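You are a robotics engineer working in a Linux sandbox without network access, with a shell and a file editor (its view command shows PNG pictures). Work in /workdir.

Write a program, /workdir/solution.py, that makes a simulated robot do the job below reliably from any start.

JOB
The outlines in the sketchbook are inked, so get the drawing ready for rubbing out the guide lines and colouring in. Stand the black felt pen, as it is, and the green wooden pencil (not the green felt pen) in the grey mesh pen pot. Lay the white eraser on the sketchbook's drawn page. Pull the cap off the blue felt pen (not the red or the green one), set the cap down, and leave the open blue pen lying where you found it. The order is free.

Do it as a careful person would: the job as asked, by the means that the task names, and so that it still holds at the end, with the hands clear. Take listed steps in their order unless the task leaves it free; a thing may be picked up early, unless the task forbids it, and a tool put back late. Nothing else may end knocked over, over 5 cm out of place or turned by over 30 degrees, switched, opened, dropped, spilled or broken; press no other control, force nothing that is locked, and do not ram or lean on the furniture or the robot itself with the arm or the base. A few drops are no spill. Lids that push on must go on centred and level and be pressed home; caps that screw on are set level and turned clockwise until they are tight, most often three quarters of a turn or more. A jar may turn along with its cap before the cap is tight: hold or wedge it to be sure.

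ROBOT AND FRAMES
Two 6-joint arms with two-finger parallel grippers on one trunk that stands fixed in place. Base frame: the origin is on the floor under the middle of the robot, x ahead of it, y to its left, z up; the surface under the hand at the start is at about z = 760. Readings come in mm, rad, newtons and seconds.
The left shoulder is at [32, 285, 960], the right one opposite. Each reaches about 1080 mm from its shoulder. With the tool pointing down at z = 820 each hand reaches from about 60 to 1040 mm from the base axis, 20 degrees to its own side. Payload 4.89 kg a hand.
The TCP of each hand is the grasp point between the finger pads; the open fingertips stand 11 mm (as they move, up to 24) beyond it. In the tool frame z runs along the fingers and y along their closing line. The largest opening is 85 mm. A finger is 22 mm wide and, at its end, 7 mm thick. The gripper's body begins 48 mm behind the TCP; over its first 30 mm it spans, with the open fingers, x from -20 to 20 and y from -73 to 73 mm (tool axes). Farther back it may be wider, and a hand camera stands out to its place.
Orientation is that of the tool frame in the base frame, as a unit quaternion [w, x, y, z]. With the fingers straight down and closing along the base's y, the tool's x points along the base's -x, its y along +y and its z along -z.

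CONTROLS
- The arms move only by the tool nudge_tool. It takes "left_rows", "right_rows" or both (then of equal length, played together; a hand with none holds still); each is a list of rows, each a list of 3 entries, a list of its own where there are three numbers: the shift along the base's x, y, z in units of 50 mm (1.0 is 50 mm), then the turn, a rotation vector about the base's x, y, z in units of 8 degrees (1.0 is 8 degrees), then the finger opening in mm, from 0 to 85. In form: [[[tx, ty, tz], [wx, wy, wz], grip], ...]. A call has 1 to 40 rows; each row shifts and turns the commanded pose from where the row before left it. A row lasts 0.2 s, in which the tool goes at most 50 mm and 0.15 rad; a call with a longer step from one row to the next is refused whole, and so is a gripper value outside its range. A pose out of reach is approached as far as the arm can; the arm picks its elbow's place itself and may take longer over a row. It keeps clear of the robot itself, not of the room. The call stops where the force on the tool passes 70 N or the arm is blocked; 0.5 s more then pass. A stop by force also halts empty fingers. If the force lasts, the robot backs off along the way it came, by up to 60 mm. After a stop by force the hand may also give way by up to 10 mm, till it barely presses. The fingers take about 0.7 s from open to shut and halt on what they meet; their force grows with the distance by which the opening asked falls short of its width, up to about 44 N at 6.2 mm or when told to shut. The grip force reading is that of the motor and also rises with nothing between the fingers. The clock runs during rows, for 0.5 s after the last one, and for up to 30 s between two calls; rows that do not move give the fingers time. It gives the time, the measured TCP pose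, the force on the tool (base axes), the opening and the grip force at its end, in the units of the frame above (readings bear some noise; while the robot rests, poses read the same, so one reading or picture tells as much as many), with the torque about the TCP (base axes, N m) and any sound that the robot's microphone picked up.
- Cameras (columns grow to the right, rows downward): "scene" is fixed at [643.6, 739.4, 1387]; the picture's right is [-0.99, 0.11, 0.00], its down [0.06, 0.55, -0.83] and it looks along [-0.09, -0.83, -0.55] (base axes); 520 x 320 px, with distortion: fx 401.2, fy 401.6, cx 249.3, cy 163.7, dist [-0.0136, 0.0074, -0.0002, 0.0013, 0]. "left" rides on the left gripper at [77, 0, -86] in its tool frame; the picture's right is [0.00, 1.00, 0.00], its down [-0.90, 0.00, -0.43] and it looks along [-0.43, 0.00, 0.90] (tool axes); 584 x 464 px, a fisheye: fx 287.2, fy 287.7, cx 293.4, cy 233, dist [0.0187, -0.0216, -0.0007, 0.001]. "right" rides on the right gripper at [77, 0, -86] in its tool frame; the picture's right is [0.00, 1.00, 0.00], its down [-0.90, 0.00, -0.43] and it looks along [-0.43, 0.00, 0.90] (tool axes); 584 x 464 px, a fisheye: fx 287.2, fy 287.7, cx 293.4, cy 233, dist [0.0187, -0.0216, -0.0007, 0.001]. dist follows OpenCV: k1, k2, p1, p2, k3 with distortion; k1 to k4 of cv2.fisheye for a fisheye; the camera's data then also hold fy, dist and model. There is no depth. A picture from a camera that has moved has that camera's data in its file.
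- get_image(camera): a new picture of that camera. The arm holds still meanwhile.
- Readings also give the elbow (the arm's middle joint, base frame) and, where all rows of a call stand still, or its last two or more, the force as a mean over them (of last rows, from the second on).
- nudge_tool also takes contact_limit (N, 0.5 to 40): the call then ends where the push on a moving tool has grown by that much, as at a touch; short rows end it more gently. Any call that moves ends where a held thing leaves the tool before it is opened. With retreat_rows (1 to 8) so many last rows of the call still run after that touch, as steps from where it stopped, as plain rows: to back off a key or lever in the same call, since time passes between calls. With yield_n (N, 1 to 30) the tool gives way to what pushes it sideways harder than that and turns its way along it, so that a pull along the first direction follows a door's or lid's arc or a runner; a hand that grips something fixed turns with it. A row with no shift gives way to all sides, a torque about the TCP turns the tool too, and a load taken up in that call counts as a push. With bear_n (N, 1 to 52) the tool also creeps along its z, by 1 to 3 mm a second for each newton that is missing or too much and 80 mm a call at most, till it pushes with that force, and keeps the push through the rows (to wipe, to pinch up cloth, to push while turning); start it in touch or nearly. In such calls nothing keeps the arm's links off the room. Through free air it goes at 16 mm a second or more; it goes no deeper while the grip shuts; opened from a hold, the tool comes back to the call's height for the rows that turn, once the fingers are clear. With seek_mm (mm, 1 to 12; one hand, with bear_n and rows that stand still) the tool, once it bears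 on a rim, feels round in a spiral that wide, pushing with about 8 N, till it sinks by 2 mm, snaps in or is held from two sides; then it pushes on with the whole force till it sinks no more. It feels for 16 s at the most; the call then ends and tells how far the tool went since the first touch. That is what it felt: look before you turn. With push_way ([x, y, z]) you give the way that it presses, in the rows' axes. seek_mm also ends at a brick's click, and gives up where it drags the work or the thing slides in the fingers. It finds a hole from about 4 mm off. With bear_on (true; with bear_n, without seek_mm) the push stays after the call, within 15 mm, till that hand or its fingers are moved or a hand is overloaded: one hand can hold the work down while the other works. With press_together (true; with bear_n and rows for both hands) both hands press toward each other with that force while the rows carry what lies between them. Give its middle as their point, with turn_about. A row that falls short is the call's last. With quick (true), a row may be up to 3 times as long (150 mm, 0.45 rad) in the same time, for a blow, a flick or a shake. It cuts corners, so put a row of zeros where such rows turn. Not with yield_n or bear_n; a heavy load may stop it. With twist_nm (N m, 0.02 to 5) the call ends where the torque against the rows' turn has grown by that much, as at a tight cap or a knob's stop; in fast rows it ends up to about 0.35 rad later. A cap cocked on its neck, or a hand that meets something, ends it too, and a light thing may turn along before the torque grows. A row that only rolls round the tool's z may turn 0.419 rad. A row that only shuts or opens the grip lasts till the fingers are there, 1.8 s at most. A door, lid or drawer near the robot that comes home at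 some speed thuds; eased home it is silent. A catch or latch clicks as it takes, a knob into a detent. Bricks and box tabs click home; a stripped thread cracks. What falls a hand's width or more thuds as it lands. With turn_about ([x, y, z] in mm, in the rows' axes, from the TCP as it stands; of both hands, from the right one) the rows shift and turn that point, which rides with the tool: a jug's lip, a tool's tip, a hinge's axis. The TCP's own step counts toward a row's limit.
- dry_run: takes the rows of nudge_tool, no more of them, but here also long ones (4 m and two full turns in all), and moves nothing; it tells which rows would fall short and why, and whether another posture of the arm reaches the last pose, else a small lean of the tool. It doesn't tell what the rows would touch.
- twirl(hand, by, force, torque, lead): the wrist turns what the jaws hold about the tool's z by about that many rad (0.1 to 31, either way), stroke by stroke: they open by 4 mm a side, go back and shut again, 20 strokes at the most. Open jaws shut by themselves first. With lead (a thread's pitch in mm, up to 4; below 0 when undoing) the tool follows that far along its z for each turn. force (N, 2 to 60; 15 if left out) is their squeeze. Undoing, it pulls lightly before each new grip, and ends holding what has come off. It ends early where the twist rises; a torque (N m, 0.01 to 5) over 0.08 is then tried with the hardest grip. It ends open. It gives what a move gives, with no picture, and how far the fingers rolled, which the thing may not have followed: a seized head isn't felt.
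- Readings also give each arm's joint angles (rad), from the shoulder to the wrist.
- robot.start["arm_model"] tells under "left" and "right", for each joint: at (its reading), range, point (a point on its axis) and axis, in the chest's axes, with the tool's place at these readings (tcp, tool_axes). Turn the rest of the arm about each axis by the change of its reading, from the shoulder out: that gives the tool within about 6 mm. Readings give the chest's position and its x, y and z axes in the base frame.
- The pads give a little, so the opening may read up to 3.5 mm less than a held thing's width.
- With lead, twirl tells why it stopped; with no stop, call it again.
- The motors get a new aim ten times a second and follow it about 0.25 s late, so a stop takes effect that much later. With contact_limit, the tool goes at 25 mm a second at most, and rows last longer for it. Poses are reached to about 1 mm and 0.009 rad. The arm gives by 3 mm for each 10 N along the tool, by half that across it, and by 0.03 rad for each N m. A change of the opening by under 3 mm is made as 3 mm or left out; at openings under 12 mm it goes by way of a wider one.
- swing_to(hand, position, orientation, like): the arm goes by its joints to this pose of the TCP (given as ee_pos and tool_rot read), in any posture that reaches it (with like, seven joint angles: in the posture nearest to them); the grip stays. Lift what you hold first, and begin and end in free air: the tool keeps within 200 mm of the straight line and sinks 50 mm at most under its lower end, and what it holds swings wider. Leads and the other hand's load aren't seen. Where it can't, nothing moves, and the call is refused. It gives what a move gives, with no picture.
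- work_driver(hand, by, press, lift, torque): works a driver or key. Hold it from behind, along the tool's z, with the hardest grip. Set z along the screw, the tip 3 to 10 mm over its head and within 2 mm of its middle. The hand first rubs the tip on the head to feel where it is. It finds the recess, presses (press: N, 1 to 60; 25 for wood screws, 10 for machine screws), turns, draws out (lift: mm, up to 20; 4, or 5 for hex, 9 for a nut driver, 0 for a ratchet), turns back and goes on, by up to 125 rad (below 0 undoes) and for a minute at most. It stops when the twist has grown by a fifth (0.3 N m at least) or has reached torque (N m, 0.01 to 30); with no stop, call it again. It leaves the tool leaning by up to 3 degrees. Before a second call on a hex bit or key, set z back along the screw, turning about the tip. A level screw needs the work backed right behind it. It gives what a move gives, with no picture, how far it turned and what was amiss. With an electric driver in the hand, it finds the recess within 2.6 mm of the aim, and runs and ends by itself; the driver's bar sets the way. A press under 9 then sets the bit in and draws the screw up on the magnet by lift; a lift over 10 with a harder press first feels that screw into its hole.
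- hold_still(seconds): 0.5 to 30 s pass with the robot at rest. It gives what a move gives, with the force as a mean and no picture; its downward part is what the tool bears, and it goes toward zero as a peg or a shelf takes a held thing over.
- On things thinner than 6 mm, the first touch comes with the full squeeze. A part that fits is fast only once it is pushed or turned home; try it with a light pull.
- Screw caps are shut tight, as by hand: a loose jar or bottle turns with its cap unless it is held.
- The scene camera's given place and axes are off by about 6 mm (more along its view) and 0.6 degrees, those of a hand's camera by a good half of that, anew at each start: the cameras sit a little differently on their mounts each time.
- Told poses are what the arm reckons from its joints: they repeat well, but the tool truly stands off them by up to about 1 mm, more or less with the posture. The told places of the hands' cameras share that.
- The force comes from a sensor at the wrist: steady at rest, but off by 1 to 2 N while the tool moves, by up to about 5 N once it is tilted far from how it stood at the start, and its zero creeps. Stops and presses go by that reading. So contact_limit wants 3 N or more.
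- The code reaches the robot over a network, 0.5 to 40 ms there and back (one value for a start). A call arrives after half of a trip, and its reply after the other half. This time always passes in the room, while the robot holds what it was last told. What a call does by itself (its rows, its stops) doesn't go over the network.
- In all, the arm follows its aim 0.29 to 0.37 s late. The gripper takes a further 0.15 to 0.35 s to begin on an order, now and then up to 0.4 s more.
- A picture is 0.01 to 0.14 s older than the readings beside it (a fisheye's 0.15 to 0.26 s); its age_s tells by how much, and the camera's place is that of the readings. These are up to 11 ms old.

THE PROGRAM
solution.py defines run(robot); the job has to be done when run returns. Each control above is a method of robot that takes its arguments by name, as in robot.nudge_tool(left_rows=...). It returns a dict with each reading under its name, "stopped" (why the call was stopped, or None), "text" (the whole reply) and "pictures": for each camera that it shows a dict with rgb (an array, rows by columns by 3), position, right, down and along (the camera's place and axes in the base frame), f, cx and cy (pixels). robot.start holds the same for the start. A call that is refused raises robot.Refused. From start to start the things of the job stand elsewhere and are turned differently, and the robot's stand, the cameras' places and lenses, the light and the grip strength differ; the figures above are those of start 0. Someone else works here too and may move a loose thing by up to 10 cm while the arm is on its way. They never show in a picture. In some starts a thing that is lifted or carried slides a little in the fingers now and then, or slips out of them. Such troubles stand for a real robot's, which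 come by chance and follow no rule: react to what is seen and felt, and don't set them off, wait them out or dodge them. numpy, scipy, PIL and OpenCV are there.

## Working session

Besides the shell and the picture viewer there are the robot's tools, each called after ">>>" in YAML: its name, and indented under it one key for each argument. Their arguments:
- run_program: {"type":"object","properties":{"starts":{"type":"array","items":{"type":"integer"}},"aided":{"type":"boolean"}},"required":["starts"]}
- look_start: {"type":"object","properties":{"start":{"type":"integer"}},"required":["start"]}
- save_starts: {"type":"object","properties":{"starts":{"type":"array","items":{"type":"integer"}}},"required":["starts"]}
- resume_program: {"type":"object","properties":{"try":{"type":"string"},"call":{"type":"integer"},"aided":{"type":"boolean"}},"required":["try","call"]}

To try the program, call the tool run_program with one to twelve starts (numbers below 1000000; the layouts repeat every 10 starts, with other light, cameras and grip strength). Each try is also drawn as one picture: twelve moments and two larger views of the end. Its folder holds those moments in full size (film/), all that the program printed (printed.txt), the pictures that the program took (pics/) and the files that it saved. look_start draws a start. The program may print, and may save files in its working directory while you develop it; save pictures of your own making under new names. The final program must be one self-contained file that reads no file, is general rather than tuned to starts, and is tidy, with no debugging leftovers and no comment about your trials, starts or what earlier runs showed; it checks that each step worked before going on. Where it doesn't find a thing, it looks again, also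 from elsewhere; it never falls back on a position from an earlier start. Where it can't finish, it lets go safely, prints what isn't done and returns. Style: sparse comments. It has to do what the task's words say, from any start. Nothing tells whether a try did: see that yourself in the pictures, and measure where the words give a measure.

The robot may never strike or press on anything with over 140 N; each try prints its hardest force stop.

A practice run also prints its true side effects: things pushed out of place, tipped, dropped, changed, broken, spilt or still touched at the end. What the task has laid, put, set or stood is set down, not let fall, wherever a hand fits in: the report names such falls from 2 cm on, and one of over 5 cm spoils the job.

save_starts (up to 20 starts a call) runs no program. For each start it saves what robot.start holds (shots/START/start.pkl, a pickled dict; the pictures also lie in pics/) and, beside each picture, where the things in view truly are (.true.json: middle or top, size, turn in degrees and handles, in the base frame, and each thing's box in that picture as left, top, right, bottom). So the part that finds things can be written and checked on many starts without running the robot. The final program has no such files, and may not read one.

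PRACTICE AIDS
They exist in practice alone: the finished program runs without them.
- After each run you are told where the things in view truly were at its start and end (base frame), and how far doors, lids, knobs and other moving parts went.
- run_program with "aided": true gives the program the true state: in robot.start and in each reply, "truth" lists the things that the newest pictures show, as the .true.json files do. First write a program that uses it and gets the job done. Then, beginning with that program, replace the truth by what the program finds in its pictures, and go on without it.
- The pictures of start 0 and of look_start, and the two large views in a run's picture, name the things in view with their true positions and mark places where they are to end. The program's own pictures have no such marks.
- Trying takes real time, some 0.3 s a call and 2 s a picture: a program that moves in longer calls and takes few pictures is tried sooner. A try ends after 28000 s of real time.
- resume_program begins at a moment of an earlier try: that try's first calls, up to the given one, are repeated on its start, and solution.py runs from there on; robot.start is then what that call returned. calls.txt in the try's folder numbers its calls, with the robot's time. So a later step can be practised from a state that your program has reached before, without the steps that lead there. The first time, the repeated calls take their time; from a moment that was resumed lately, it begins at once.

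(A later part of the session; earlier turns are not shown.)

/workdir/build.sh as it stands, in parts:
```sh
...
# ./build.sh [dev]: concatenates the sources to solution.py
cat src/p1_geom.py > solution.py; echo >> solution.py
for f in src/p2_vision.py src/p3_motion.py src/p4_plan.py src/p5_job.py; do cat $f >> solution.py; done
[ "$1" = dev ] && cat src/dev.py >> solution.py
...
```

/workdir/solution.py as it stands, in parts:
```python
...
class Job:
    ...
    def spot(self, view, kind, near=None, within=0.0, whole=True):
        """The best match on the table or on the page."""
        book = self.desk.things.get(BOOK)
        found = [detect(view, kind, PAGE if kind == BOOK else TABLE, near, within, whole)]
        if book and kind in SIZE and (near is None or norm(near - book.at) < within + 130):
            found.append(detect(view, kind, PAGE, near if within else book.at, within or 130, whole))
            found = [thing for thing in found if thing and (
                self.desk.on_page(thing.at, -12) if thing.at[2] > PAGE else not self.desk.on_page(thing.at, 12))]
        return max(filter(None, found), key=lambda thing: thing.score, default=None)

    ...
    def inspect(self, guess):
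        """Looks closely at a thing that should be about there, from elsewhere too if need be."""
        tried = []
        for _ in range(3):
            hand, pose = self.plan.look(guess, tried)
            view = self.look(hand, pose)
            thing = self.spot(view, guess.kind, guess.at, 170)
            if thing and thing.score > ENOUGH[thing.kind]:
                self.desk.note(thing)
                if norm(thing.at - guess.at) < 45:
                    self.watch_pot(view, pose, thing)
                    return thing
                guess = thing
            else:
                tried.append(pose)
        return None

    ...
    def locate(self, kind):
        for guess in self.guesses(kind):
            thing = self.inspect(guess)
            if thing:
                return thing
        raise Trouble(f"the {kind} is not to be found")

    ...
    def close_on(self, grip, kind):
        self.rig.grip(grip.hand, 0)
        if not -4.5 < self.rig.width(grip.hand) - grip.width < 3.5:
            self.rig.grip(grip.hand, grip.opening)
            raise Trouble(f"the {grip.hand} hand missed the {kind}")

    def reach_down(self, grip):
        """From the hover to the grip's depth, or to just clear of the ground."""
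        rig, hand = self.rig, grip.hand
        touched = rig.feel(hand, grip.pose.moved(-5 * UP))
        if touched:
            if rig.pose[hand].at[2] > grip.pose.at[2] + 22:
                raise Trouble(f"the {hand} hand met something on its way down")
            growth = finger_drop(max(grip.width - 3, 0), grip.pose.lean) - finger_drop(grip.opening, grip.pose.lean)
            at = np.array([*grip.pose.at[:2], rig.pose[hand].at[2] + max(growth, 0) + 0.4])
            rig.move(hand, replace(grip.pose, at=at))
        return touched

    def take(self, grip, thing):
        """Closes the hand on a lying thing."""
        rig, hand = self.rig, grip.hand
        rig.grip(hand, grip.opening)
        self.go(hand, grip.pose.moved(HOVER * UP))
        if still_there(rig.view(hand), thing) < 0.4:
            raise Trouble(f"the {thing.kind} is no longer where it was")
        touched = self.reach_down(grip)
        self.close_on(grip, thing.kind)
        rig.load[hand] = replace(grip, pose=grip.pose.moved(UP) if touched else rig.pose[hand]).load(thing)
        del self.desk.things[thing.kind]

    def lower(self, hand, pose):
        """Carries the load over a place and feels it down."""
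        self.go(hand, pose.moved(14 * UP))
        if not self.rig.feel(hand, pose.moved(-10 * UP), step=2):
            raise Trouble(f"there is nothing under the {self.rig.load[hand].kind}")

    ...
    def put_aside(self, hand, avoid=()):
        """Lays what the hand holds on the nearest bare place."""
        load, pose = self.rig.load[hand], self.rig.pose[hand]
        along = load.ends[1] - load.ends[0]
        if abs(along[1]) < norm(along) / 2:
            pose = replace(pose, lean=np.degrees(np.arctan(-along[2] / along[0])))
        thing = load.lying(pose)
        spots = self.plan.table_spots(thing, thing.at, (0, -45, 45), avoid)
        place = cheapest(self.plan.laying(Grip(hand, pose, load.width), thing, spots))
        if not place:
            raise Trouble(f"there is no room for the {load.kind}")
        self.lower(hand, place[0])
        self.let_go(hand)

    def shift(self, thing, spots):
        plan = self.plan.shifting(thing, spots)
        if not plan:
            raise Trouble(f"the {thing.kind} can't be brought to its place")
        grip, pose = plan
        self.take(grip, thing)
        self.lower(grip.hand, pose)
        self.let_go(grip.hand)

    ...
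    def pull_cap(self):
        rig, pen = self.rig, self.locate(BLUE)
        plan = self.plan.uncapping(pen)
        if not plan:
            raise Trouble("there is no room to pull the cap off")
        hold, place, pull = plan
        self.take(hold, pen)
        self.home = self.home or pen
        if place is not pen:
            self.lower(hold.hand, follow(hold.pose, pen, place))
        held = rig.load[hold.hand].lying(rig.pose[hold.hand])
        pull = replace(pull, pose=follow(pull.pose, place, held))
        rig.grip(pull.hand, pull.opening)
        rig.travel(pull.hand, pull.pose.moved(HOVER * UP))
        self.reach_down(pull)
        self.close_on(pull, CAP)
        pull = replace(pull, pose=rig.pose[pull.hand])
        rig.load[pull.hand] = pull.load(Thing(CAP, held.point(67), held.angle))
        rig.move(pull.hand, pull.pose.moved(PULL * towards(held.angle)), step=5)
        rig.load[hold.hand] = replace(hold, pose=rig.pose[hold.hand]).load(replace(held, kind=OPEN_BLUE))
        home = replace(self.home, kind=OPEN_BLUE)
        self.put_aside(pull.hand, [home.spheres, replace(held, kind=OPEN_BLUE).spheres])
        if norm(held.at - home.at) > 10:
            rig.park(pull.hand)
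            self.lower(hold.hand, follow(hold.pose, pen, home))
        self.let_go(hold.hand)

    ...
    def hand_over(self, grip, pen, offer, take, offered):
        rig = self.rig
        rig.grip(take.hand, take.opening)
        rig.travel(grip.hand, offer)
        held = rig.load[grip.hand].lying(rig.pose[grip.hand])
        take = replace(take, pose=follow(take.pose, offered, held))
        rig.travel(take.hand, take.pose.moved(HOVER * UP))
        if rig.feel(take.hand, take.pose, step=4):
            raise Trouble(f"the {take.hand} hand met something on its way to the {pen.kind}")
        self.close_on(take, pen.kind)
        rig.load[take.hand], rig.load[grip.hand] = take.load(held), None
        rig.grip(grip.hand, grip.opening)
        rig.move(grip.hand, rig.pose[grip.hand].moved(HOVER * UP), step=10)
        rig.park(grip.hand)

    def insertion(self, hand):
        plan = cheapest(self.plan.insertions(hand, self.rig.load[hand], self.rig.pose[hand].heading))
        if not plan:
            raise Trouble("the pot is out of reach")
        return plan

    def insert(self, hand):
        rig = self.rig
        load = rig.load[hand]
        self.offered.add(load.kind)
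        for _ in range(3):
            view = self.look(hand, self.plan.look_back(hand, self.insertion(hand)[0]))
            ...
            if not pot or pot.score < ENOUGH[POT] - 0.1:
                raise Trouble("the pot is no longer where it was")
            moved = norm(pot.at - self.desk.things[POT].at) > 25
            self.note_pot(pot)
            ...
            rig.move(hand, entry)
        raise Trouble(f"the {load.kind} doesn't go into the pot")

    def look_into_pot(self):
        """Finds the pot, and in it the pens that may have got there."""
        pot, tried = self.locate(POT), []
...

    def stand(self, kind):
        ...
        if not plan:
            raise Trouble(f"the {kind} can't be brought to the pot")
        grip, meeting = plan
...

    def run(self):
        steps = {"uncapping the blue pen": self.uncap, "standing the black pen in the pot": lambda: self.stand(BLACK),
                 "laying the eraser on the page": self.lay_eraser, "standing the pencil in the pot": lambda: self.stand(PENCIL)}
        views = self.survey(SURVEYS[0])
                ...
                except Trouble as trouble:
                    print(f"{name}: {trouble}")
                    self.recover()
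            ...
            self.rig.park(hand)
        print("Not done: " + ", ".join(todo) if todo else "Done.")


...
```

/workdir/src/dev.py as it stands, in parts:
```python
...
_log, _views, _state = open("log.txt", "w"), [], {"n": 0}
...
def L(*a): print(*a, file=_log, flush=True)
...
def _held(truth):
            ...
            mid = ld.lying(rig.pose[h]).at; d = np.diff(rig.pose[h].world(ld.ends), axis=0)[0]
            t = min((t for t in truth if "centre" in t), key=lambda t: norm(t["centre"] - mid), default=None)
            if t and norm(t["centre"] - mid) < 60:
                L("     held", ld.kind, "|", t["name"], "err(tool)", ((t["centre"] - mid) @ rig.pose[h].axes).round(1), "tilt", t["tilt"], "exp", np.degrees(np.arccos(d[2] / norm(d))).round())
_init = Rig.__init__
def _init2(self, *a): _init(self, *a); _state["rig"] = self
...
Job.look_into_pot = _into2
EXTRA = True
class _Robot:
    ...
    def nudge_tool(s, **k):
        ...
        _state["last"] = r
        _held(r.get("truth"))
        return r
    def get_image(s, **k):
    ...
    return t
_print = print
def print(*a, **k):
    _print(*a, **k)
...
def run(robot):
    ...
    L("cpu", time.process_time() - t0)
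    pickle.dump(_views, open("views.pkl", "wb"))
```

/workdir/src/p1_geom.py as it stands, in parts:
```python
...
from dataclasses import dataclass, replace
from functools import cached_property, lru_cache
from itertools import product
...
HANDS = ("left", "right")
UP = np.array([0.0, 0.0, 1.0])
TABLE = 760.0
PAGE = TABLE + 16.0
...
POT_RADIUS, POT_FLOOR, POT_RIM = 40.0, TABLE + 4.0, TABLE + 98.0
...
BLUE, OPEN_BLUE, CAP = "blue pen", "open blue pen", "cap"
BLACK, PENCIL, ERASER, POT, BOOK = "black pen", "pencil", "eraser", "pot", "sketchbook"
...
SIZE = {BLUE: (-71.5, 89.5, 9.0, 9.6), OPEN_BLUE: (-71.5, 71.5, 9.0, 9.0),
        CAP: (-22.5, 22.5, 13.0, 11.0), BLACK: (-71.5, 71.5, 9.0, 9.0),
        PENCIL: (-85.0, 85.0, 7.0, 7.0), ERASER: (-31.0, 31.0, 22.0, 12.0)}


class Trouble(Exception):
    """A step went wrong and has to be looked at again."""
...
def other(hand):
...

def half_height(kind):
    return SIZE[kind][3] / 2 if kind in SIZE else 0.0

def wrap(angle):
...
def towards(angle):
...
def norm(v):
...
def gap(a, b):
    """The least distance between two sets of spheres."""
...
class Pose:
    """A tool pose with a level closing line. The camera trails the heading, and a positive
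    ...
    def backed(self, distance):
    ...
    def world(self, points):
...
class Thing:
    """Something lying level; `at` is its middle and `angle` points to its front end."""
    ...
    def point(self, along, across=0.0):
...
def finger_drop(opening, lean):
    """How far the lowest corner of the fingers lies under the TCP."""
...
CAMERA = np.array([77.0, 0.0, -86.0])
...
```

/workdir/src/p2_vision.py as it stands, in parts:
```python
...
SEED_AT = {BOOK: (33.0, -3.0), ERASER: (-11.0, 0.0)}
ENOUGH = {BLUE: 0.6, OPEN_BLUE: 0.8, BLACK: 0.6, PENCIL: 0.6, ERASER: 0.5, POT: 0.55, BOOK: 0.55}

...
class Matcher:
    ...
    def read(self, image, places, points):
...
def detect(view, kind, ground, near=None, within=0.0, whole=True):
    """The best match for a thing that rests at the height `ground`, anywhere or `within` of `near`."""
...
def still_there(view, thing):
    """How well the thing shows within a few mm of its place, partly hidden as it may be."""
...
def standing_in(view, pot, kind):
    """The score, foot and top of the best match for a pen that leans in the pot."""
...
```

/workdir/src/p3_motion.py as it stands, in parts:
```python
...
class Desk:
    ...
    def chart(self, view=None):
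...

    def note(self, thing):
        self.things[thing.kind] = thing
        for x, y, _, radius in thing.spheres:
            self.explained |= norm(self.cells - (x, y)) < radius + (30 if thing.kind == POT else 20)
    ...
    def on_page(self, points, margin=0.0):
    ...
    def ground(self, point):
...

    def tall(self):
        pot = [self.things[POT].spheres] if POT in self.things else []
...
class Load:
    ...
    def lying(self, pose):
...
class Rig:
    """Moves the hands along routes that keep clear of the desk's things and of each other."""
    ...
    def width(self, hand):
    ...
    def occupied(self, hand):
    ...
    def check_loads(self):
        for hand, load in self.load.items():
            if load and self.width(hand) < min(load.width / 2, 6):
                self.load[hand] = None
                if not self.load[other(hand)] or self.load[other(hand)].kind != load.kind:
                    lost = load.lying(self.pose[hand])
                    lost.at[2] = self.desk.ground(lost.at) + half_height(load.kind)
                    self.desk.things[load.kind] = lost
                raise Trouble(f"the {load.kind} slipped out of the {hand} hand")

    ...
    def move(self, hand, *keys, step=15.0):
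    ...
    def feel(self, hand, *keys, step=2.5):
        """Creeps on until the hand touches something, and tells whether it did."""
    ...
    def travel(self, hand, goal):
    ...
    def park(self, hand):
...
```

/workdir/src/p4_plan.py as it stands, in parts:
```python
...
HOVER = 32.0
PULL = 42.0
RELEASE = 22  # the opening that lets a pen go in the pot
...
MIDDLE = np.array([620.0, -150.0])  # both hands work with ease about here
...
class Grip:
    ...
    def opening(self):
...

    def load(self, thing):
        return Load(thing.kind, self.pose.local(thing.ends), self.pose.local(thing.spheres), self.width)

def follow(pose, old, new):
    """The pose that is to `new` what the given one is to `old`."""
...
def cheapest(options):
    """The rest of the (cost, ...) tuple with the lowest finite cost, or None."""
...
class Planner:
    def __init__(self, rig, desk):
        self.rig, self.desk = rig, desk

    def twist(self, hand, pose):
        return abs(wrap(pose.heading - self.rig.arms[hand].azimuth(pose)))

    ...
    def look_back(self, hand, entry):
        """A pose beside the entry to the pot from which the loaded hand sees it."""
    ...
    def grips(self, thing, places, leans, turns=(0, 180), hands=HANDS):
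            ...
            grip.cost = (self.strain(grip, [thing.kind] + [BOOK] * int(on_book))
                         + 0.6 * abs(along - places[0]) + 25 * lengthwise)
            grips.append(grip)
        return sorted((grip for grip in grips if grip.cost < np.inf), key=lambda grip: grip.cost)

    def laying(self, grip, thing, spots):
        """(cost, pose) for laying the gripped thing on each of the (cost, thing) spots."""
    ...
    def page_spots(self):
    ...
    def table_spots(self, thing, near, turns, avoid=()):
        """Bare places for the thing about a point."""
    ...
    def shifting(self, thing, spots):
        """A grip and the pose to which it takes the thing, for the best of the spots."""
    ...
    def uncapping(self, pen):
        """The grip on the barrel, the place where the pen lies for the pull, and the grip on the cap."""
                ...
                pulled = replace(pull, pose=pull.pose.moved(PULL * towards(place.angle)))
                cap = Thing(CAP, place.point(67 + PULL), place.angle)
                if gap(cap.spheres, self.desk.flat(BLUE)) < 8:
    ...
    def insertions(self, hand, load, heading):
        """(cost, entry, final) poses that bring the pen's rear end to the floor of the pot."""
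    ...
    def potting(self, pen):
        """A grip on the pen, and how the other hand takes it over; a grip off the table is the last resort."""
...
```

View /workdir/tmp/m.png

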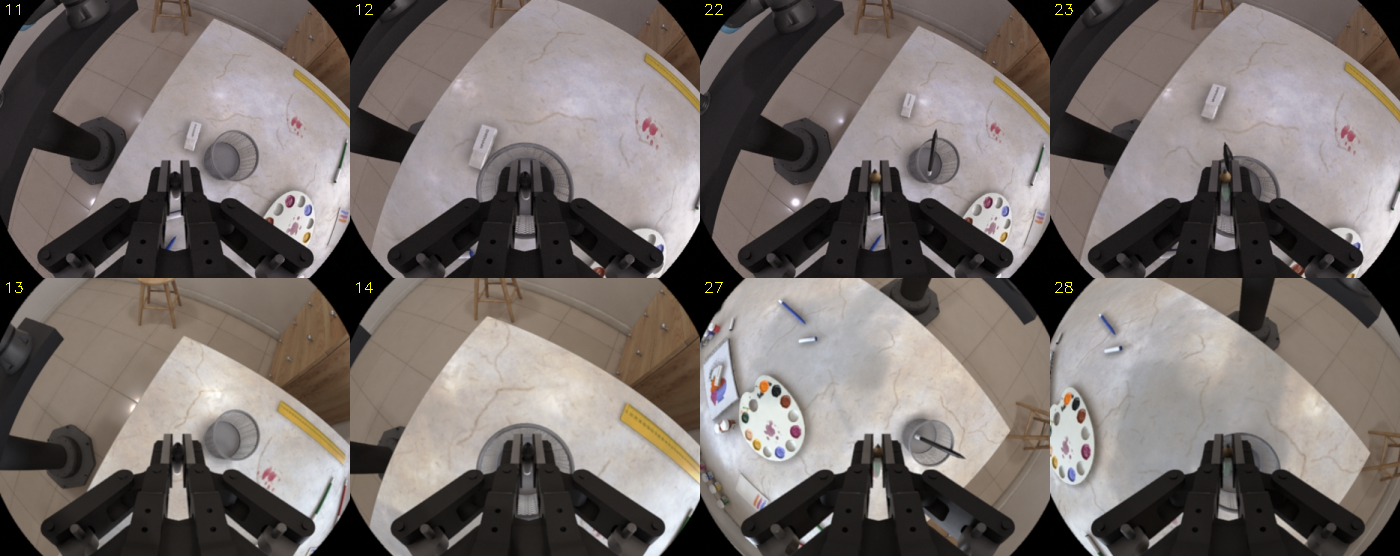

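```bash
cd /workdir; export PYTHONPATH=$PYTHONPATH:/workdir; python3 - <<'E'
def sub(f,*pairs):
    s=open(f).read()
    for a,b in pairs:
        assert s.count(a)==1,(f,a,s.count(a))
        s=s.replace(a,b)
    open(f,'w').write(s)
sub('src/p1_geom.py',('''def half_height(kind):''','''def forms(kind):
    return (BLUE, OPEN_BLUE) if kind in (BLUE, OPEN_BLUE) else (kind,)


def half_height(kind):'''))
sub('src/p2_vision.py',("POT: 0.55, BOOK: 0.55}","POT: 0.55, BOOK: 0.45}\nENOUGH_IN_POT = {BLACK: 0.85, PENCIL: 0.45}"))
sub('src/p3_motion.py',('''    def note(self, thing):
        self.things[thing.kind] = thing
''','''    def forget(self, kind):
        for form in forms(kind):
            self.things.pop(form, None)

    def note(self, thing):
        self.forget(thing.kind)
        self.things[thing.kind] = thing
'''),
('''    def tall(self):''','''    def settled(self, thing):
        """The thing as it would lie if it were let go."""
        return replace(thing, at=np.array([*thing.at[:2], self.ground(thing.at) + half_height(thing.kind)]))

    def tall(self):'''),
('''            if load and self.width(hand) < min(load.width / 2, 6):
                self.load[hand] = None
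                if not self.load[other(hand)] or self.load[other(hand)].kind != load.kind:
                    lost = load.lying(self.pose[hand])
                    lost.at[2] = self.desk.ground(lost.at) + half_height(load.kind)
                    self.desk.things[load.kind] = lost
''','''            if load and self.width(hand) < load.width / 2:
                self.load[hand] = None
                self.desk.things[load.kind] = self.desk.settled(load.lying(self.pose[hand]))
'''))
sub('src/p4_plan.py',('''        self.rig, self.desk = rig, desk

''','''        self.rig, self.desk = rig, desk
        self.used = []  # grips that were begun; a second try takes another

'''),
('''                         + 0.6 * abs(along - places[0]) + 25 * lengthwise)
''','''                         + 0.6 * abs(along - places[0]) + 25 * lengthwise
                         + 20 * sum(grip.resembles(old) for old in self.used))
'''),
('''    def load(self, thing):
''','''    def resembles(self, grip):
        return self.hand == grip.hand and norm(self.pose.world(CAMERA) - grip.pose.world(CAMERA)) < 40

    def load(self, thing):
'''))
E
cat > src/p5_job.py <<'E'
# ---------------------------------------------------------------- the job

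PASSES, TRIES = 3, 4
# Hand, x, y, heading and lean of the views that together cover the desk, and a second set.
SURVEYS = ((("right", 660, -330, 0, 0), ("right", 660, -110, 0, 0), ("left", 660, 400, 0, 0),
            ("left", 660, 130, 0, 0), ("left", 860, 40, -25, 10)),
           (("right", 600, -420, -50, 0), ("right", 700, -200, 50, 0), ("left", 600, 130, -70, 0),
            ("left", 640, 480, 50, 0), ("left", 860, 330, 0, 10), ("left", 840, 60, 15, 15)))


class Job:
    def __init__(self, robot):
        self.desk = Desk()
        self.rig = Rig(robot, self.desk)
        self.plan = Planner(self.rig, self.desk)
        self.home = None  # where the blue pen was found
        self.offered = set()  # the pens that have been taken to the pot
        self.doubted = None  # the last thing that didn't show under the hovering hand
        self.looker = self.latest = None

    # Finding things

    def go(self, hand, pose):
        rig, idle = self.rig, other(hand)
        body = rig.body(hand, pose, rig.opening[hand], slack=0)
        if body is not None and not rig.load[idle] and gap(body, rig.occupied(idle)) < 110:
            rig.park(idle)
        rig.travel(hand, pose)

    def look(self, hand, pose):
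        if not self.rig.load[hand]:
            self.rig.opening[hand] = 85
        self.go(hand, pose)
        self.looker, self.latest = hand, self.rig.view(hand)
        return self.latest

    def spot(self, view, kind, near=None, within=0.0):
        """The best match on the table or on the page."""
        book = self.desk.things.get(BOOK)
        found = [detect(view, form, PAGE if kind == BOOK else TABLE, near, within) for form in forms(kind)]
        if book and kind in SIZE and (near is None or norm(near - book.at) < within + 130):
            found += [detect(view, form, PAGE, near if within else book.at, within or 130) for form in forms(kind)]
            found = [thing for thing in found if thing and (
                self.desk.on_page(thing.at, -12) if thing.at[2] > PAGE else not self.desk.on_page(thing.at, 12))]
        return max(filter(None, found), key=lambda thing: thing.score, default=None)

    def survey(self, places):
        views = []
        for hand, x, y, heading, lean in places:
            views.append(self.look(hand, Pose(np.array([x, y, TABLE + 300.0 - 3 * lean]), heading, lean)))
            self.desk.chart(views[-1])
        return views

    def candidates(self, kind, views):
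        found = [self.spot(view, kind) for view in views]
        distinct = []
        for thing in sorted(filter(None, found), key=lambda thing: -thing.score):
            if thing.score > ENOUGH[thing.kind] - 0.15 and all(norm(thing.at - old.at) > 40 for old in distinct):
                distinct.append(thing)
        return distinct[:2]

    def inspect(self, guess):
        """Looks closely at a thing that should be about there, from elsewhere too if need be."""
        tried = []
        for _ in range(3):
            hand, pose = self.plan.look(guess, tried)
            view = self.look(hand, pose)
            thing = self.spot(view, guess.kind, guess.at, 170)
            if thing and thing.score > ENOUGH[thing.kind]:
                self.desk.note(thing)
                if norm(thing.at - guess.at) < 45:
                    self.watch_pot(view, thing)
                    return thing
                guess = thing
            else:
                tried.append(pose)
        return None

    def watch_pot(self, view, thing):
        pot = self.desk.things.get(POT)
        if pot and thing.kind != POT and norm(pot.at - thing.at) < 320:
            seen = detect(view, POT, TABLE, pot.at, 120)
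            if seen and seen.score > ENOUGH[POT] and norm(seen.at - pot.at) > 15:
                self.desk.note(seen)

    def guesses(self, kind):
        yield from [self.desk.things[form] for form in forms(kind) if form in self.desk.things]
        for places in SURVEYS:
            yield from self.candidates(kind, self.survey(places))

    def locate(self, kind):
        for guess in self.guesses(kind):
            thing = self.inspect(guess)
            if thing:
                return thing
        raise Trouble(f"the {kind} is not to be found")

    # Handling things

    def close_on(self, grip, kind):
        self.rig.grip(grip.hand, 0)
        if not -3 < self.rig.width(grip.hand) - grip.width < 3.5:
            self.rig.grip(grip.hand, grip.opening)
            raise Trouble(f"the {grip.hand} hand missed the {kind}")

    def reach_down(self, grip):
        """From the hover to the grip's depth, or to just clear of the ground."""
        rig, hand = self.rig, grip.hand
        self.plan.used.append(grip)
        touched = rig.feel(hand, grip.pose.moved(-5 * UP))
        if touched:
            if rig.pose[hand].at[2] > grip.pose.at[2] + 22:
                raise Trouble(f"the {hand} hand met something on its way down")
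            growth = finger_drop(max(grip.width - 3, 0), grip.pose.lean) - finger_drop(grip.opening, grip.pose.lean)
            at = np.array([*grip.pose.at[:2], rig.pose[hand].at[2] + max(growth, 0) + 0.4])
            rig.move(hand, replace(grip.pose, at=at))
        return touched

    def take(self, grip, thing):
        """Closes the hand on a lying thing."""
        rig, hand = self.rig, grip.hand
        rig.grip(hand, grip.opening)
        self.go(hand, grip.pose.moved(HOVER * UP))
        found_again = self.doubted and norm(self.doubted.at - thing.at) < 10
        if still_there(rig.view(hand), thing) < (0.2 if found_again else 0.55):
            self.doubted = thing
            raise Trouble(f"the {thing.kind} is no longer where it was")
        touched = self.reach_down(grip)
        self.close_on(grip, thing.kind)
        rig.load[hand] = replace(grip, pose=grip.pose.moved(UP) if touched else rig.pose[hand]).load(thing)
        self.desk.forget(thing.kind)

    def lower(self, hand, pose):
        """Carries the load over a place and feels it down."""
        self.go(hand, pose.moved(14 * UP))
        if not self.rig.feel(hand, pose.moved(-10 * UP), step=2):
            raise Trouble(f"there is nothing under the {self.rig.load[hand].kind}")

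    def let_go(self, hand):
        rig = self.rig
        load, rig.load[hand] = rig.load[hand], None
        self.desk.note(self.desk.settled(load.lying(rig.pose[hand])))
        rig.grip(hand, int(load.width + 8))
        rig.move(hand, rig.pose[hand].moved(HOVER * UP), step=8)

    def put_aside(self, hand, avoid=()):
        """Lays what the hand holds on the nearest bare place."""
        load, pose = self.rig.load[hand], self.rig.pose[hand]
        along = load.ends[1] - load.ends[0]
        if abs(along[1]) < norm(along) / 2:
            pose = replace(pose, lean=np.degrees(np.arctan(-along[2] / along[0])))
        thing = load.lying(pose)
        spots = self.plan.table_spots(thing, thing.at, (0, -45, 45), avoid)
        place = cheapest(self.plan.laying(Grip(hand, pose, load.width), thing, spots))
        if not place:
            raise Trouble(f"there is no room for the {load.kind}")
        self.lower(hand, place[0])
        self.let_go(hand)

    def shift(self, thing, spots):
        plan = self.plan.shifting(thing, spots)
        if not plan:
            raise Trouble(f"the {thing.kind} can't be brought to its place")
        grip, pose = plan
        self.take(grip, thing)
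        self.lower(grip.hand, pose)
        self.let_go(grip.hand)

    def free_hands(self):
        """Lays down what the hands still hold, the higher one first, and lifts them off the desk."""
        rig = self.rig
        for hand in sorted(HANDS, key=lambda hand: (bool(rig.load[hand]), -rig.pose[hand].at[2])):
            load, pose = rig.load[hand], rig.pose[hand]
            try:
                if load:
                    thing = load.lying(pose)
                    if thing.at[2] < self.desk.settled(thing).at[2] + 5:
                        self.let_go(hand)
                    else:
                        self.put_aside(hand)
                elif pose.at[2] < PAGE + HOVER:
                    rig.move(hand, pose.moved(HOVER * UP), step=8)
            except Trouble as trouble:
                print(trouble)

    # The steps: each tells whether it finds its part done, and else works on it.

    def uncap(self):
        pen = self.locate(BLUE)
        self.home = self.home or pen.kind == OPEN_BLUE and pen
        if pen.kind == BLUE:
            self.pull_cap(pen)
        elif norm((pen.at - self.home.at)[:2]) > 18 or abs(wrap(pen.angle - self.home.angle)) > 12:
            self.shift(pen, [(0, replace(self.home, kind=OPEN_BLUE))])
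        else:
            return True
        return False

    def pull_cap(self, pen):
        rig, plan = self.rig, self.plan.uncapping(pen)
        if not plan:
            raise Trouble("there is no room to pull the cap off")
        hold, place, pull = plan
        self.take(hold, pen)
        self.home = self.home or pen
        if place is not pen:
            self.lower(hold.hand, follow(hold.pose, pen, place))
        held = rig.load[hold.hand].lying(rig.pose[hold.hand])
        pull = replace(pull, pose=follow(pull.pose, place, held))
        rig.grip(pull.hand, pull.opening)
        rig.travel(pull.hand, pull.pose.moved(HOVER * UP))
        self.reach_down(pull)
        self.close_on(pull, CAP)
        pull = replace(pull, pose=rig.pose[pull.hand])
        rig.load[pull.hand] = pull.load(Thing(CAP, held.point(CAP_AT), held.angle))
        rig.move(pull.hand, pull.pose.moved(PULL * towards(held.angle)), step=5)
        held, home = (replace(thing, kind=OPEN_BLUE) for thing in (held, self.home))
        rig.load[hold.hand] = replace(hold, pose=rig.pose[hold.hand]).load(held)
        self.put_aside(pull.hand, [home.spheres, held.spheres])
        if norm(held.at - home.at) > 10:
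            rig.park(pull.hand)
            self.lower(hold.hand, follow(hold.pose, pen, home))
        self.let_go(hold.hand)

    def lay_eraser(self):
        self.locate(BOOK)
        eraser = self.locate(ERASER)
        if self.desk.on_page(eraser.spheres, 10):
            return True
        self.shift(eraser, self.plan.page_spots())
        return False

    def stand(self, kind):
        self.look_into_pot()
        if kind in self.desk.standing:
            return True
        pen = self.locate(kind)
        self.offered.discard(kind)
        plan = self.plan.potting(pen)
        if not plan:
            self.shift(pen, self.plan.table_spots(pen, MIDDLE, (0, -pen.angle)))
            pen = self.locate(kind)
            plan = self.plan.potting(pen)
        if not plan:
            raise Trouble(f"the {kind} can't be brought to the pot")
        grip, meeting = plan
        self.take(grip, pen)
        if meeting:
            self.hand_over(grip, pen, *meeting)
        self.insert(meeting[1].hand if meeting else grip.hand)
        return False

    def hand_over(self, grip, pen, offer, take, offered):
        rig = self.rig
        rig.grip(take.hand, take.opening)
        rig.travel(grip.hand, offer)
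        held = rig.load[grip.hand].lying(rig.pose[grip.hand])
        take = replace(take, pose=follow(take.pose, offered, held))
        rig.travel(take.hand, take.pose.moved(HOVER * UP))
        rig.view(take.hand)
        if rig.feel(take.hand, take.pose, step=4):
            raise Trouble(f"the {take.hand} hand met something on its way to the {pen.kind}")
        self.close_on(take, pen.kind)
        rig.load[take.hand], rig.load[grip.hand] = take.load(held), None
        rig.grip(grip.hand, grip.opening)
        rig.move(grip.hand, rig.pose[grip.hand].moved(HOVER * UP), step=10)
        rig.park(grip.hand)

    def insertion(self, hand):
        plan = cheapest(self.plan.insertions(hand, self.rig.load[hand], self.rig.pose[hand].heading))
        if not plan:
            raise Trouble("the pot is out of reach")
        return plan

    def insert(self, hand):
        rig = self.rig
        load = rig.load[hand]
        self.offered.add(load.kind)
        for _ in range(3):
            view = self.look(hand, self.plan.look_back(hand, self.insertion(hand)[0]))
            pot = detect(view, POT, TABLE, self.desk.things[POT].at, 130, whole=False)
            if not pot or pot.score < ENOUGH[POT] - 0.1:
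                raise Trouble("the pot is no longer where it was")
            moved = norm(pot.at - self.desk.things[POT].at) > 25
            self.desk.note(pot)
            if moved:
                continue
            entry, final = self.insertion(hand)
            rig.travel(hand, entry)
            rig.feel(hand, final.moved(-6 * UP), step=3.5)
            ends = rig.pose[hand].world(load.ends)
            if ends[0, 2] < POT_FLOOR + 15:
                rig.load[hand] = None
                rig.grip(hand, RELEASE)
                rig.move(hand, rig.pose[hand].backed(60), step=12)
                self.desk.standing[load.kind] = ends
                return
            rig.move(hand, entry)
        raise Trouble(f"the {load.kind} doesn't go into the pot")

    def look_into_pot(self):
        """Finds the pot, and in it the pens that may have got there."""
        pot, tried = self.locate(POT), []
        view, found = self.latest, {}
        while True:
            for kind in self.offered - set(found):
                score, ends = standing_in(view, pot, kind)
                if score > ENOUGH_IN_POT[kind]:
                    found[kind] = ends
            if len(found) == len(self.offered) or len(tried) == 2:
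                break
            tried.append(self.rig.pose[self.looker])
            view = self.look(*self.plan.look(pot, tried))
        self.desk.standing = found
        for kind in found:
            self.desk.forget(kind)

    # The whole

    def attempt(self, name, action):
        try:
            return action()
        except Exception as trouble:
            print(f"{name}: {trouble}")
            self.free_hands()
            return False

    def get_bearings(self):
        views = self.survey(SURVEYS[0])
        for kind in (BOOK, POT, BLUE, BLACK, ERASER, PENCIL):
            for thing in self.candidates(kind, views)[:1]:
                self.desk.note(thing)

    def run(self):
        steps = {"uncapping the blue pen": self.uncap,
                 "standing the black pen in the pot": partial(self.stand, BLACK),
                 "laying the eraser on the page": self.lay_eraser,
                 "standing the pencil in the pot": partial(self.stand, PENCIL)}
        self.attempt("looking round", self.get_bearings)
        for _ in range(PASSES):
            handled = len(self.plan.used)
            undone = [name for name, step in steps.items()
                      if not any(self.attempt(name, step) for _ in range(TRIES))]
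            if len(self.plan.used) == handled:
                break
        for hand in HANDS:
            self.attempt("clearing the hands", partial(self.rig.park, hand))
        print("Not done: " + ", ".join(undone) if undone else "Done.")


def run(robot):
    Job(robot).run()
E
python3 - <<'E'
def sub(f,*pairs):
    s=open(f).read()
    for a,b in pairs:
        assert s.count(a)>=1,(f,a,s.count(a))
        s=s.replace(a,b)
    open(f,'w').write(s)
sub('/workdir/src/p1_geom.py',("cached_property, lru_cache","cached_property, lru_cache, partial"),("ERASER: (-31.0, 31.0, 22.0, 12.0)}\n","ERASER: (-31.0, 31.0, 22.0, 12.0)}\nCAP_AT = 67.0  # the cap's middle along the shut pen\n"))
sub('/workdir/src/p3_motion.py',('''        self.forget(thing.kind)
        self.things[thing.kind] = thing
''','''        if thing.kind == POT and self.standing:
            self.standing = {kind: ends + thing.at - self.things[POT].at for kind, ends in self.standing.items()}
        self.forget(thing.kind)
        self.things[thing.kind] = thing
'''))
sub('/workdir/src/p4_plan.py',("(67,)","(CAP_AT,)"),("67 + PULL","CAP_AT + PULL"))
sub('/workdir/src/dev.py',('if "centre" in t), key','if "centre" in t and "tilt" in t), key'),("EXTRA = True","EXTRA = False"),
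('''_print = print
''','''_attempt = Job.attempt
def _attempt2(self, name, action):
    def wrapped():
        try: return action()
        except Trouble: raise
        except Exception:
            L(traceback.format_exc()); raise
    return _attempt(self, name, wrapped)
Job.attempt = _attempt2
_print = print
'''),
('''        _held(r.get("truth"))
        return r''','''        _held(r.get("truth")); _moved(r.get("truth"))
        return r'''),
('''_init = Rig.__init__''','''_prev = {}
def _moved(truth):
    _state.setdefault("truths", []).append((_state["n"], truth))
_init = Rig.__init__'''),
('''    pickle.dump(_views, open("views.pkl", "wb"))''','''    pickle.dump(_views, open("views.pkl", "wb")); pickle.dump(_state.get("truths"), open("truths.pkl", "wb"))'''))
E
./build.sh; python3 ptest.py 0 2 2>&1 | tail -12; ./build.sh dev; df -h /workdir | tail -1; du -sh runs/005_start0
```

```text
== 0 pot [625. 204.]
 cap ('r:[621,-93,785] h90 l25 w9 c26', [0.0, 0.0, 0.0], 'l:[621,19,785] h90 l-15 w13 c14') [0.5s]
  black pen r:[846,-86,799] h-47 l0 w9 c4 ('[636,-98,818] h120 l0', 'l:[597,-29,807] h-60 l40 w9 c0') -> [623,207,881] h-60 l-38 30 [1.8s]
  eraser ('r:[543,234,784] h-78 l25 w22 c51', '[908,-120,800] h9 l25', array([-7., 12.])) [0.7s]
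  pencil r:[587,-400,785] h0 l-25 w7 c13 ('[636,-258,822] h-60 l-25', 'l:[591,-179,807] h-60 l40 w7 c0') -> [650,191,901] h120 l-30 78 [1.3s]
== 2 pot [652. 204.]
 cap ('r:[671,-44,785] h90 l25 w9 c26', [50.0, -25.0, 0.0], 'l:[721,43,785] h90 l-15 w13 c14') [6.8s]
  black pen r:[896,-36,801] h-47 l15 w9 c22 ('[674,-98,820] h60 l15', 'l:[713,-29,807] h-120 l40 w9 c0') -> [654,207,881] h-120 l-38 34 [2.0s]
  eraser ('r:[745,145,774] h85 l25 w62 c57', '[972,-68,790] h19 l25', array([0., 0.])) [0.5s]
  pencil r:[653,-350,785] h0 l-15 w7 c17 ('[620,-278,821] h-90 l-15', 'l:[620,-171,807] h-90 l40 w7 c0') -> [627,191,901] h60 l-30 72 [1.7s]
/dev/vda        252G  1.9G   80G   3% /
42M	runs/005_start0
```

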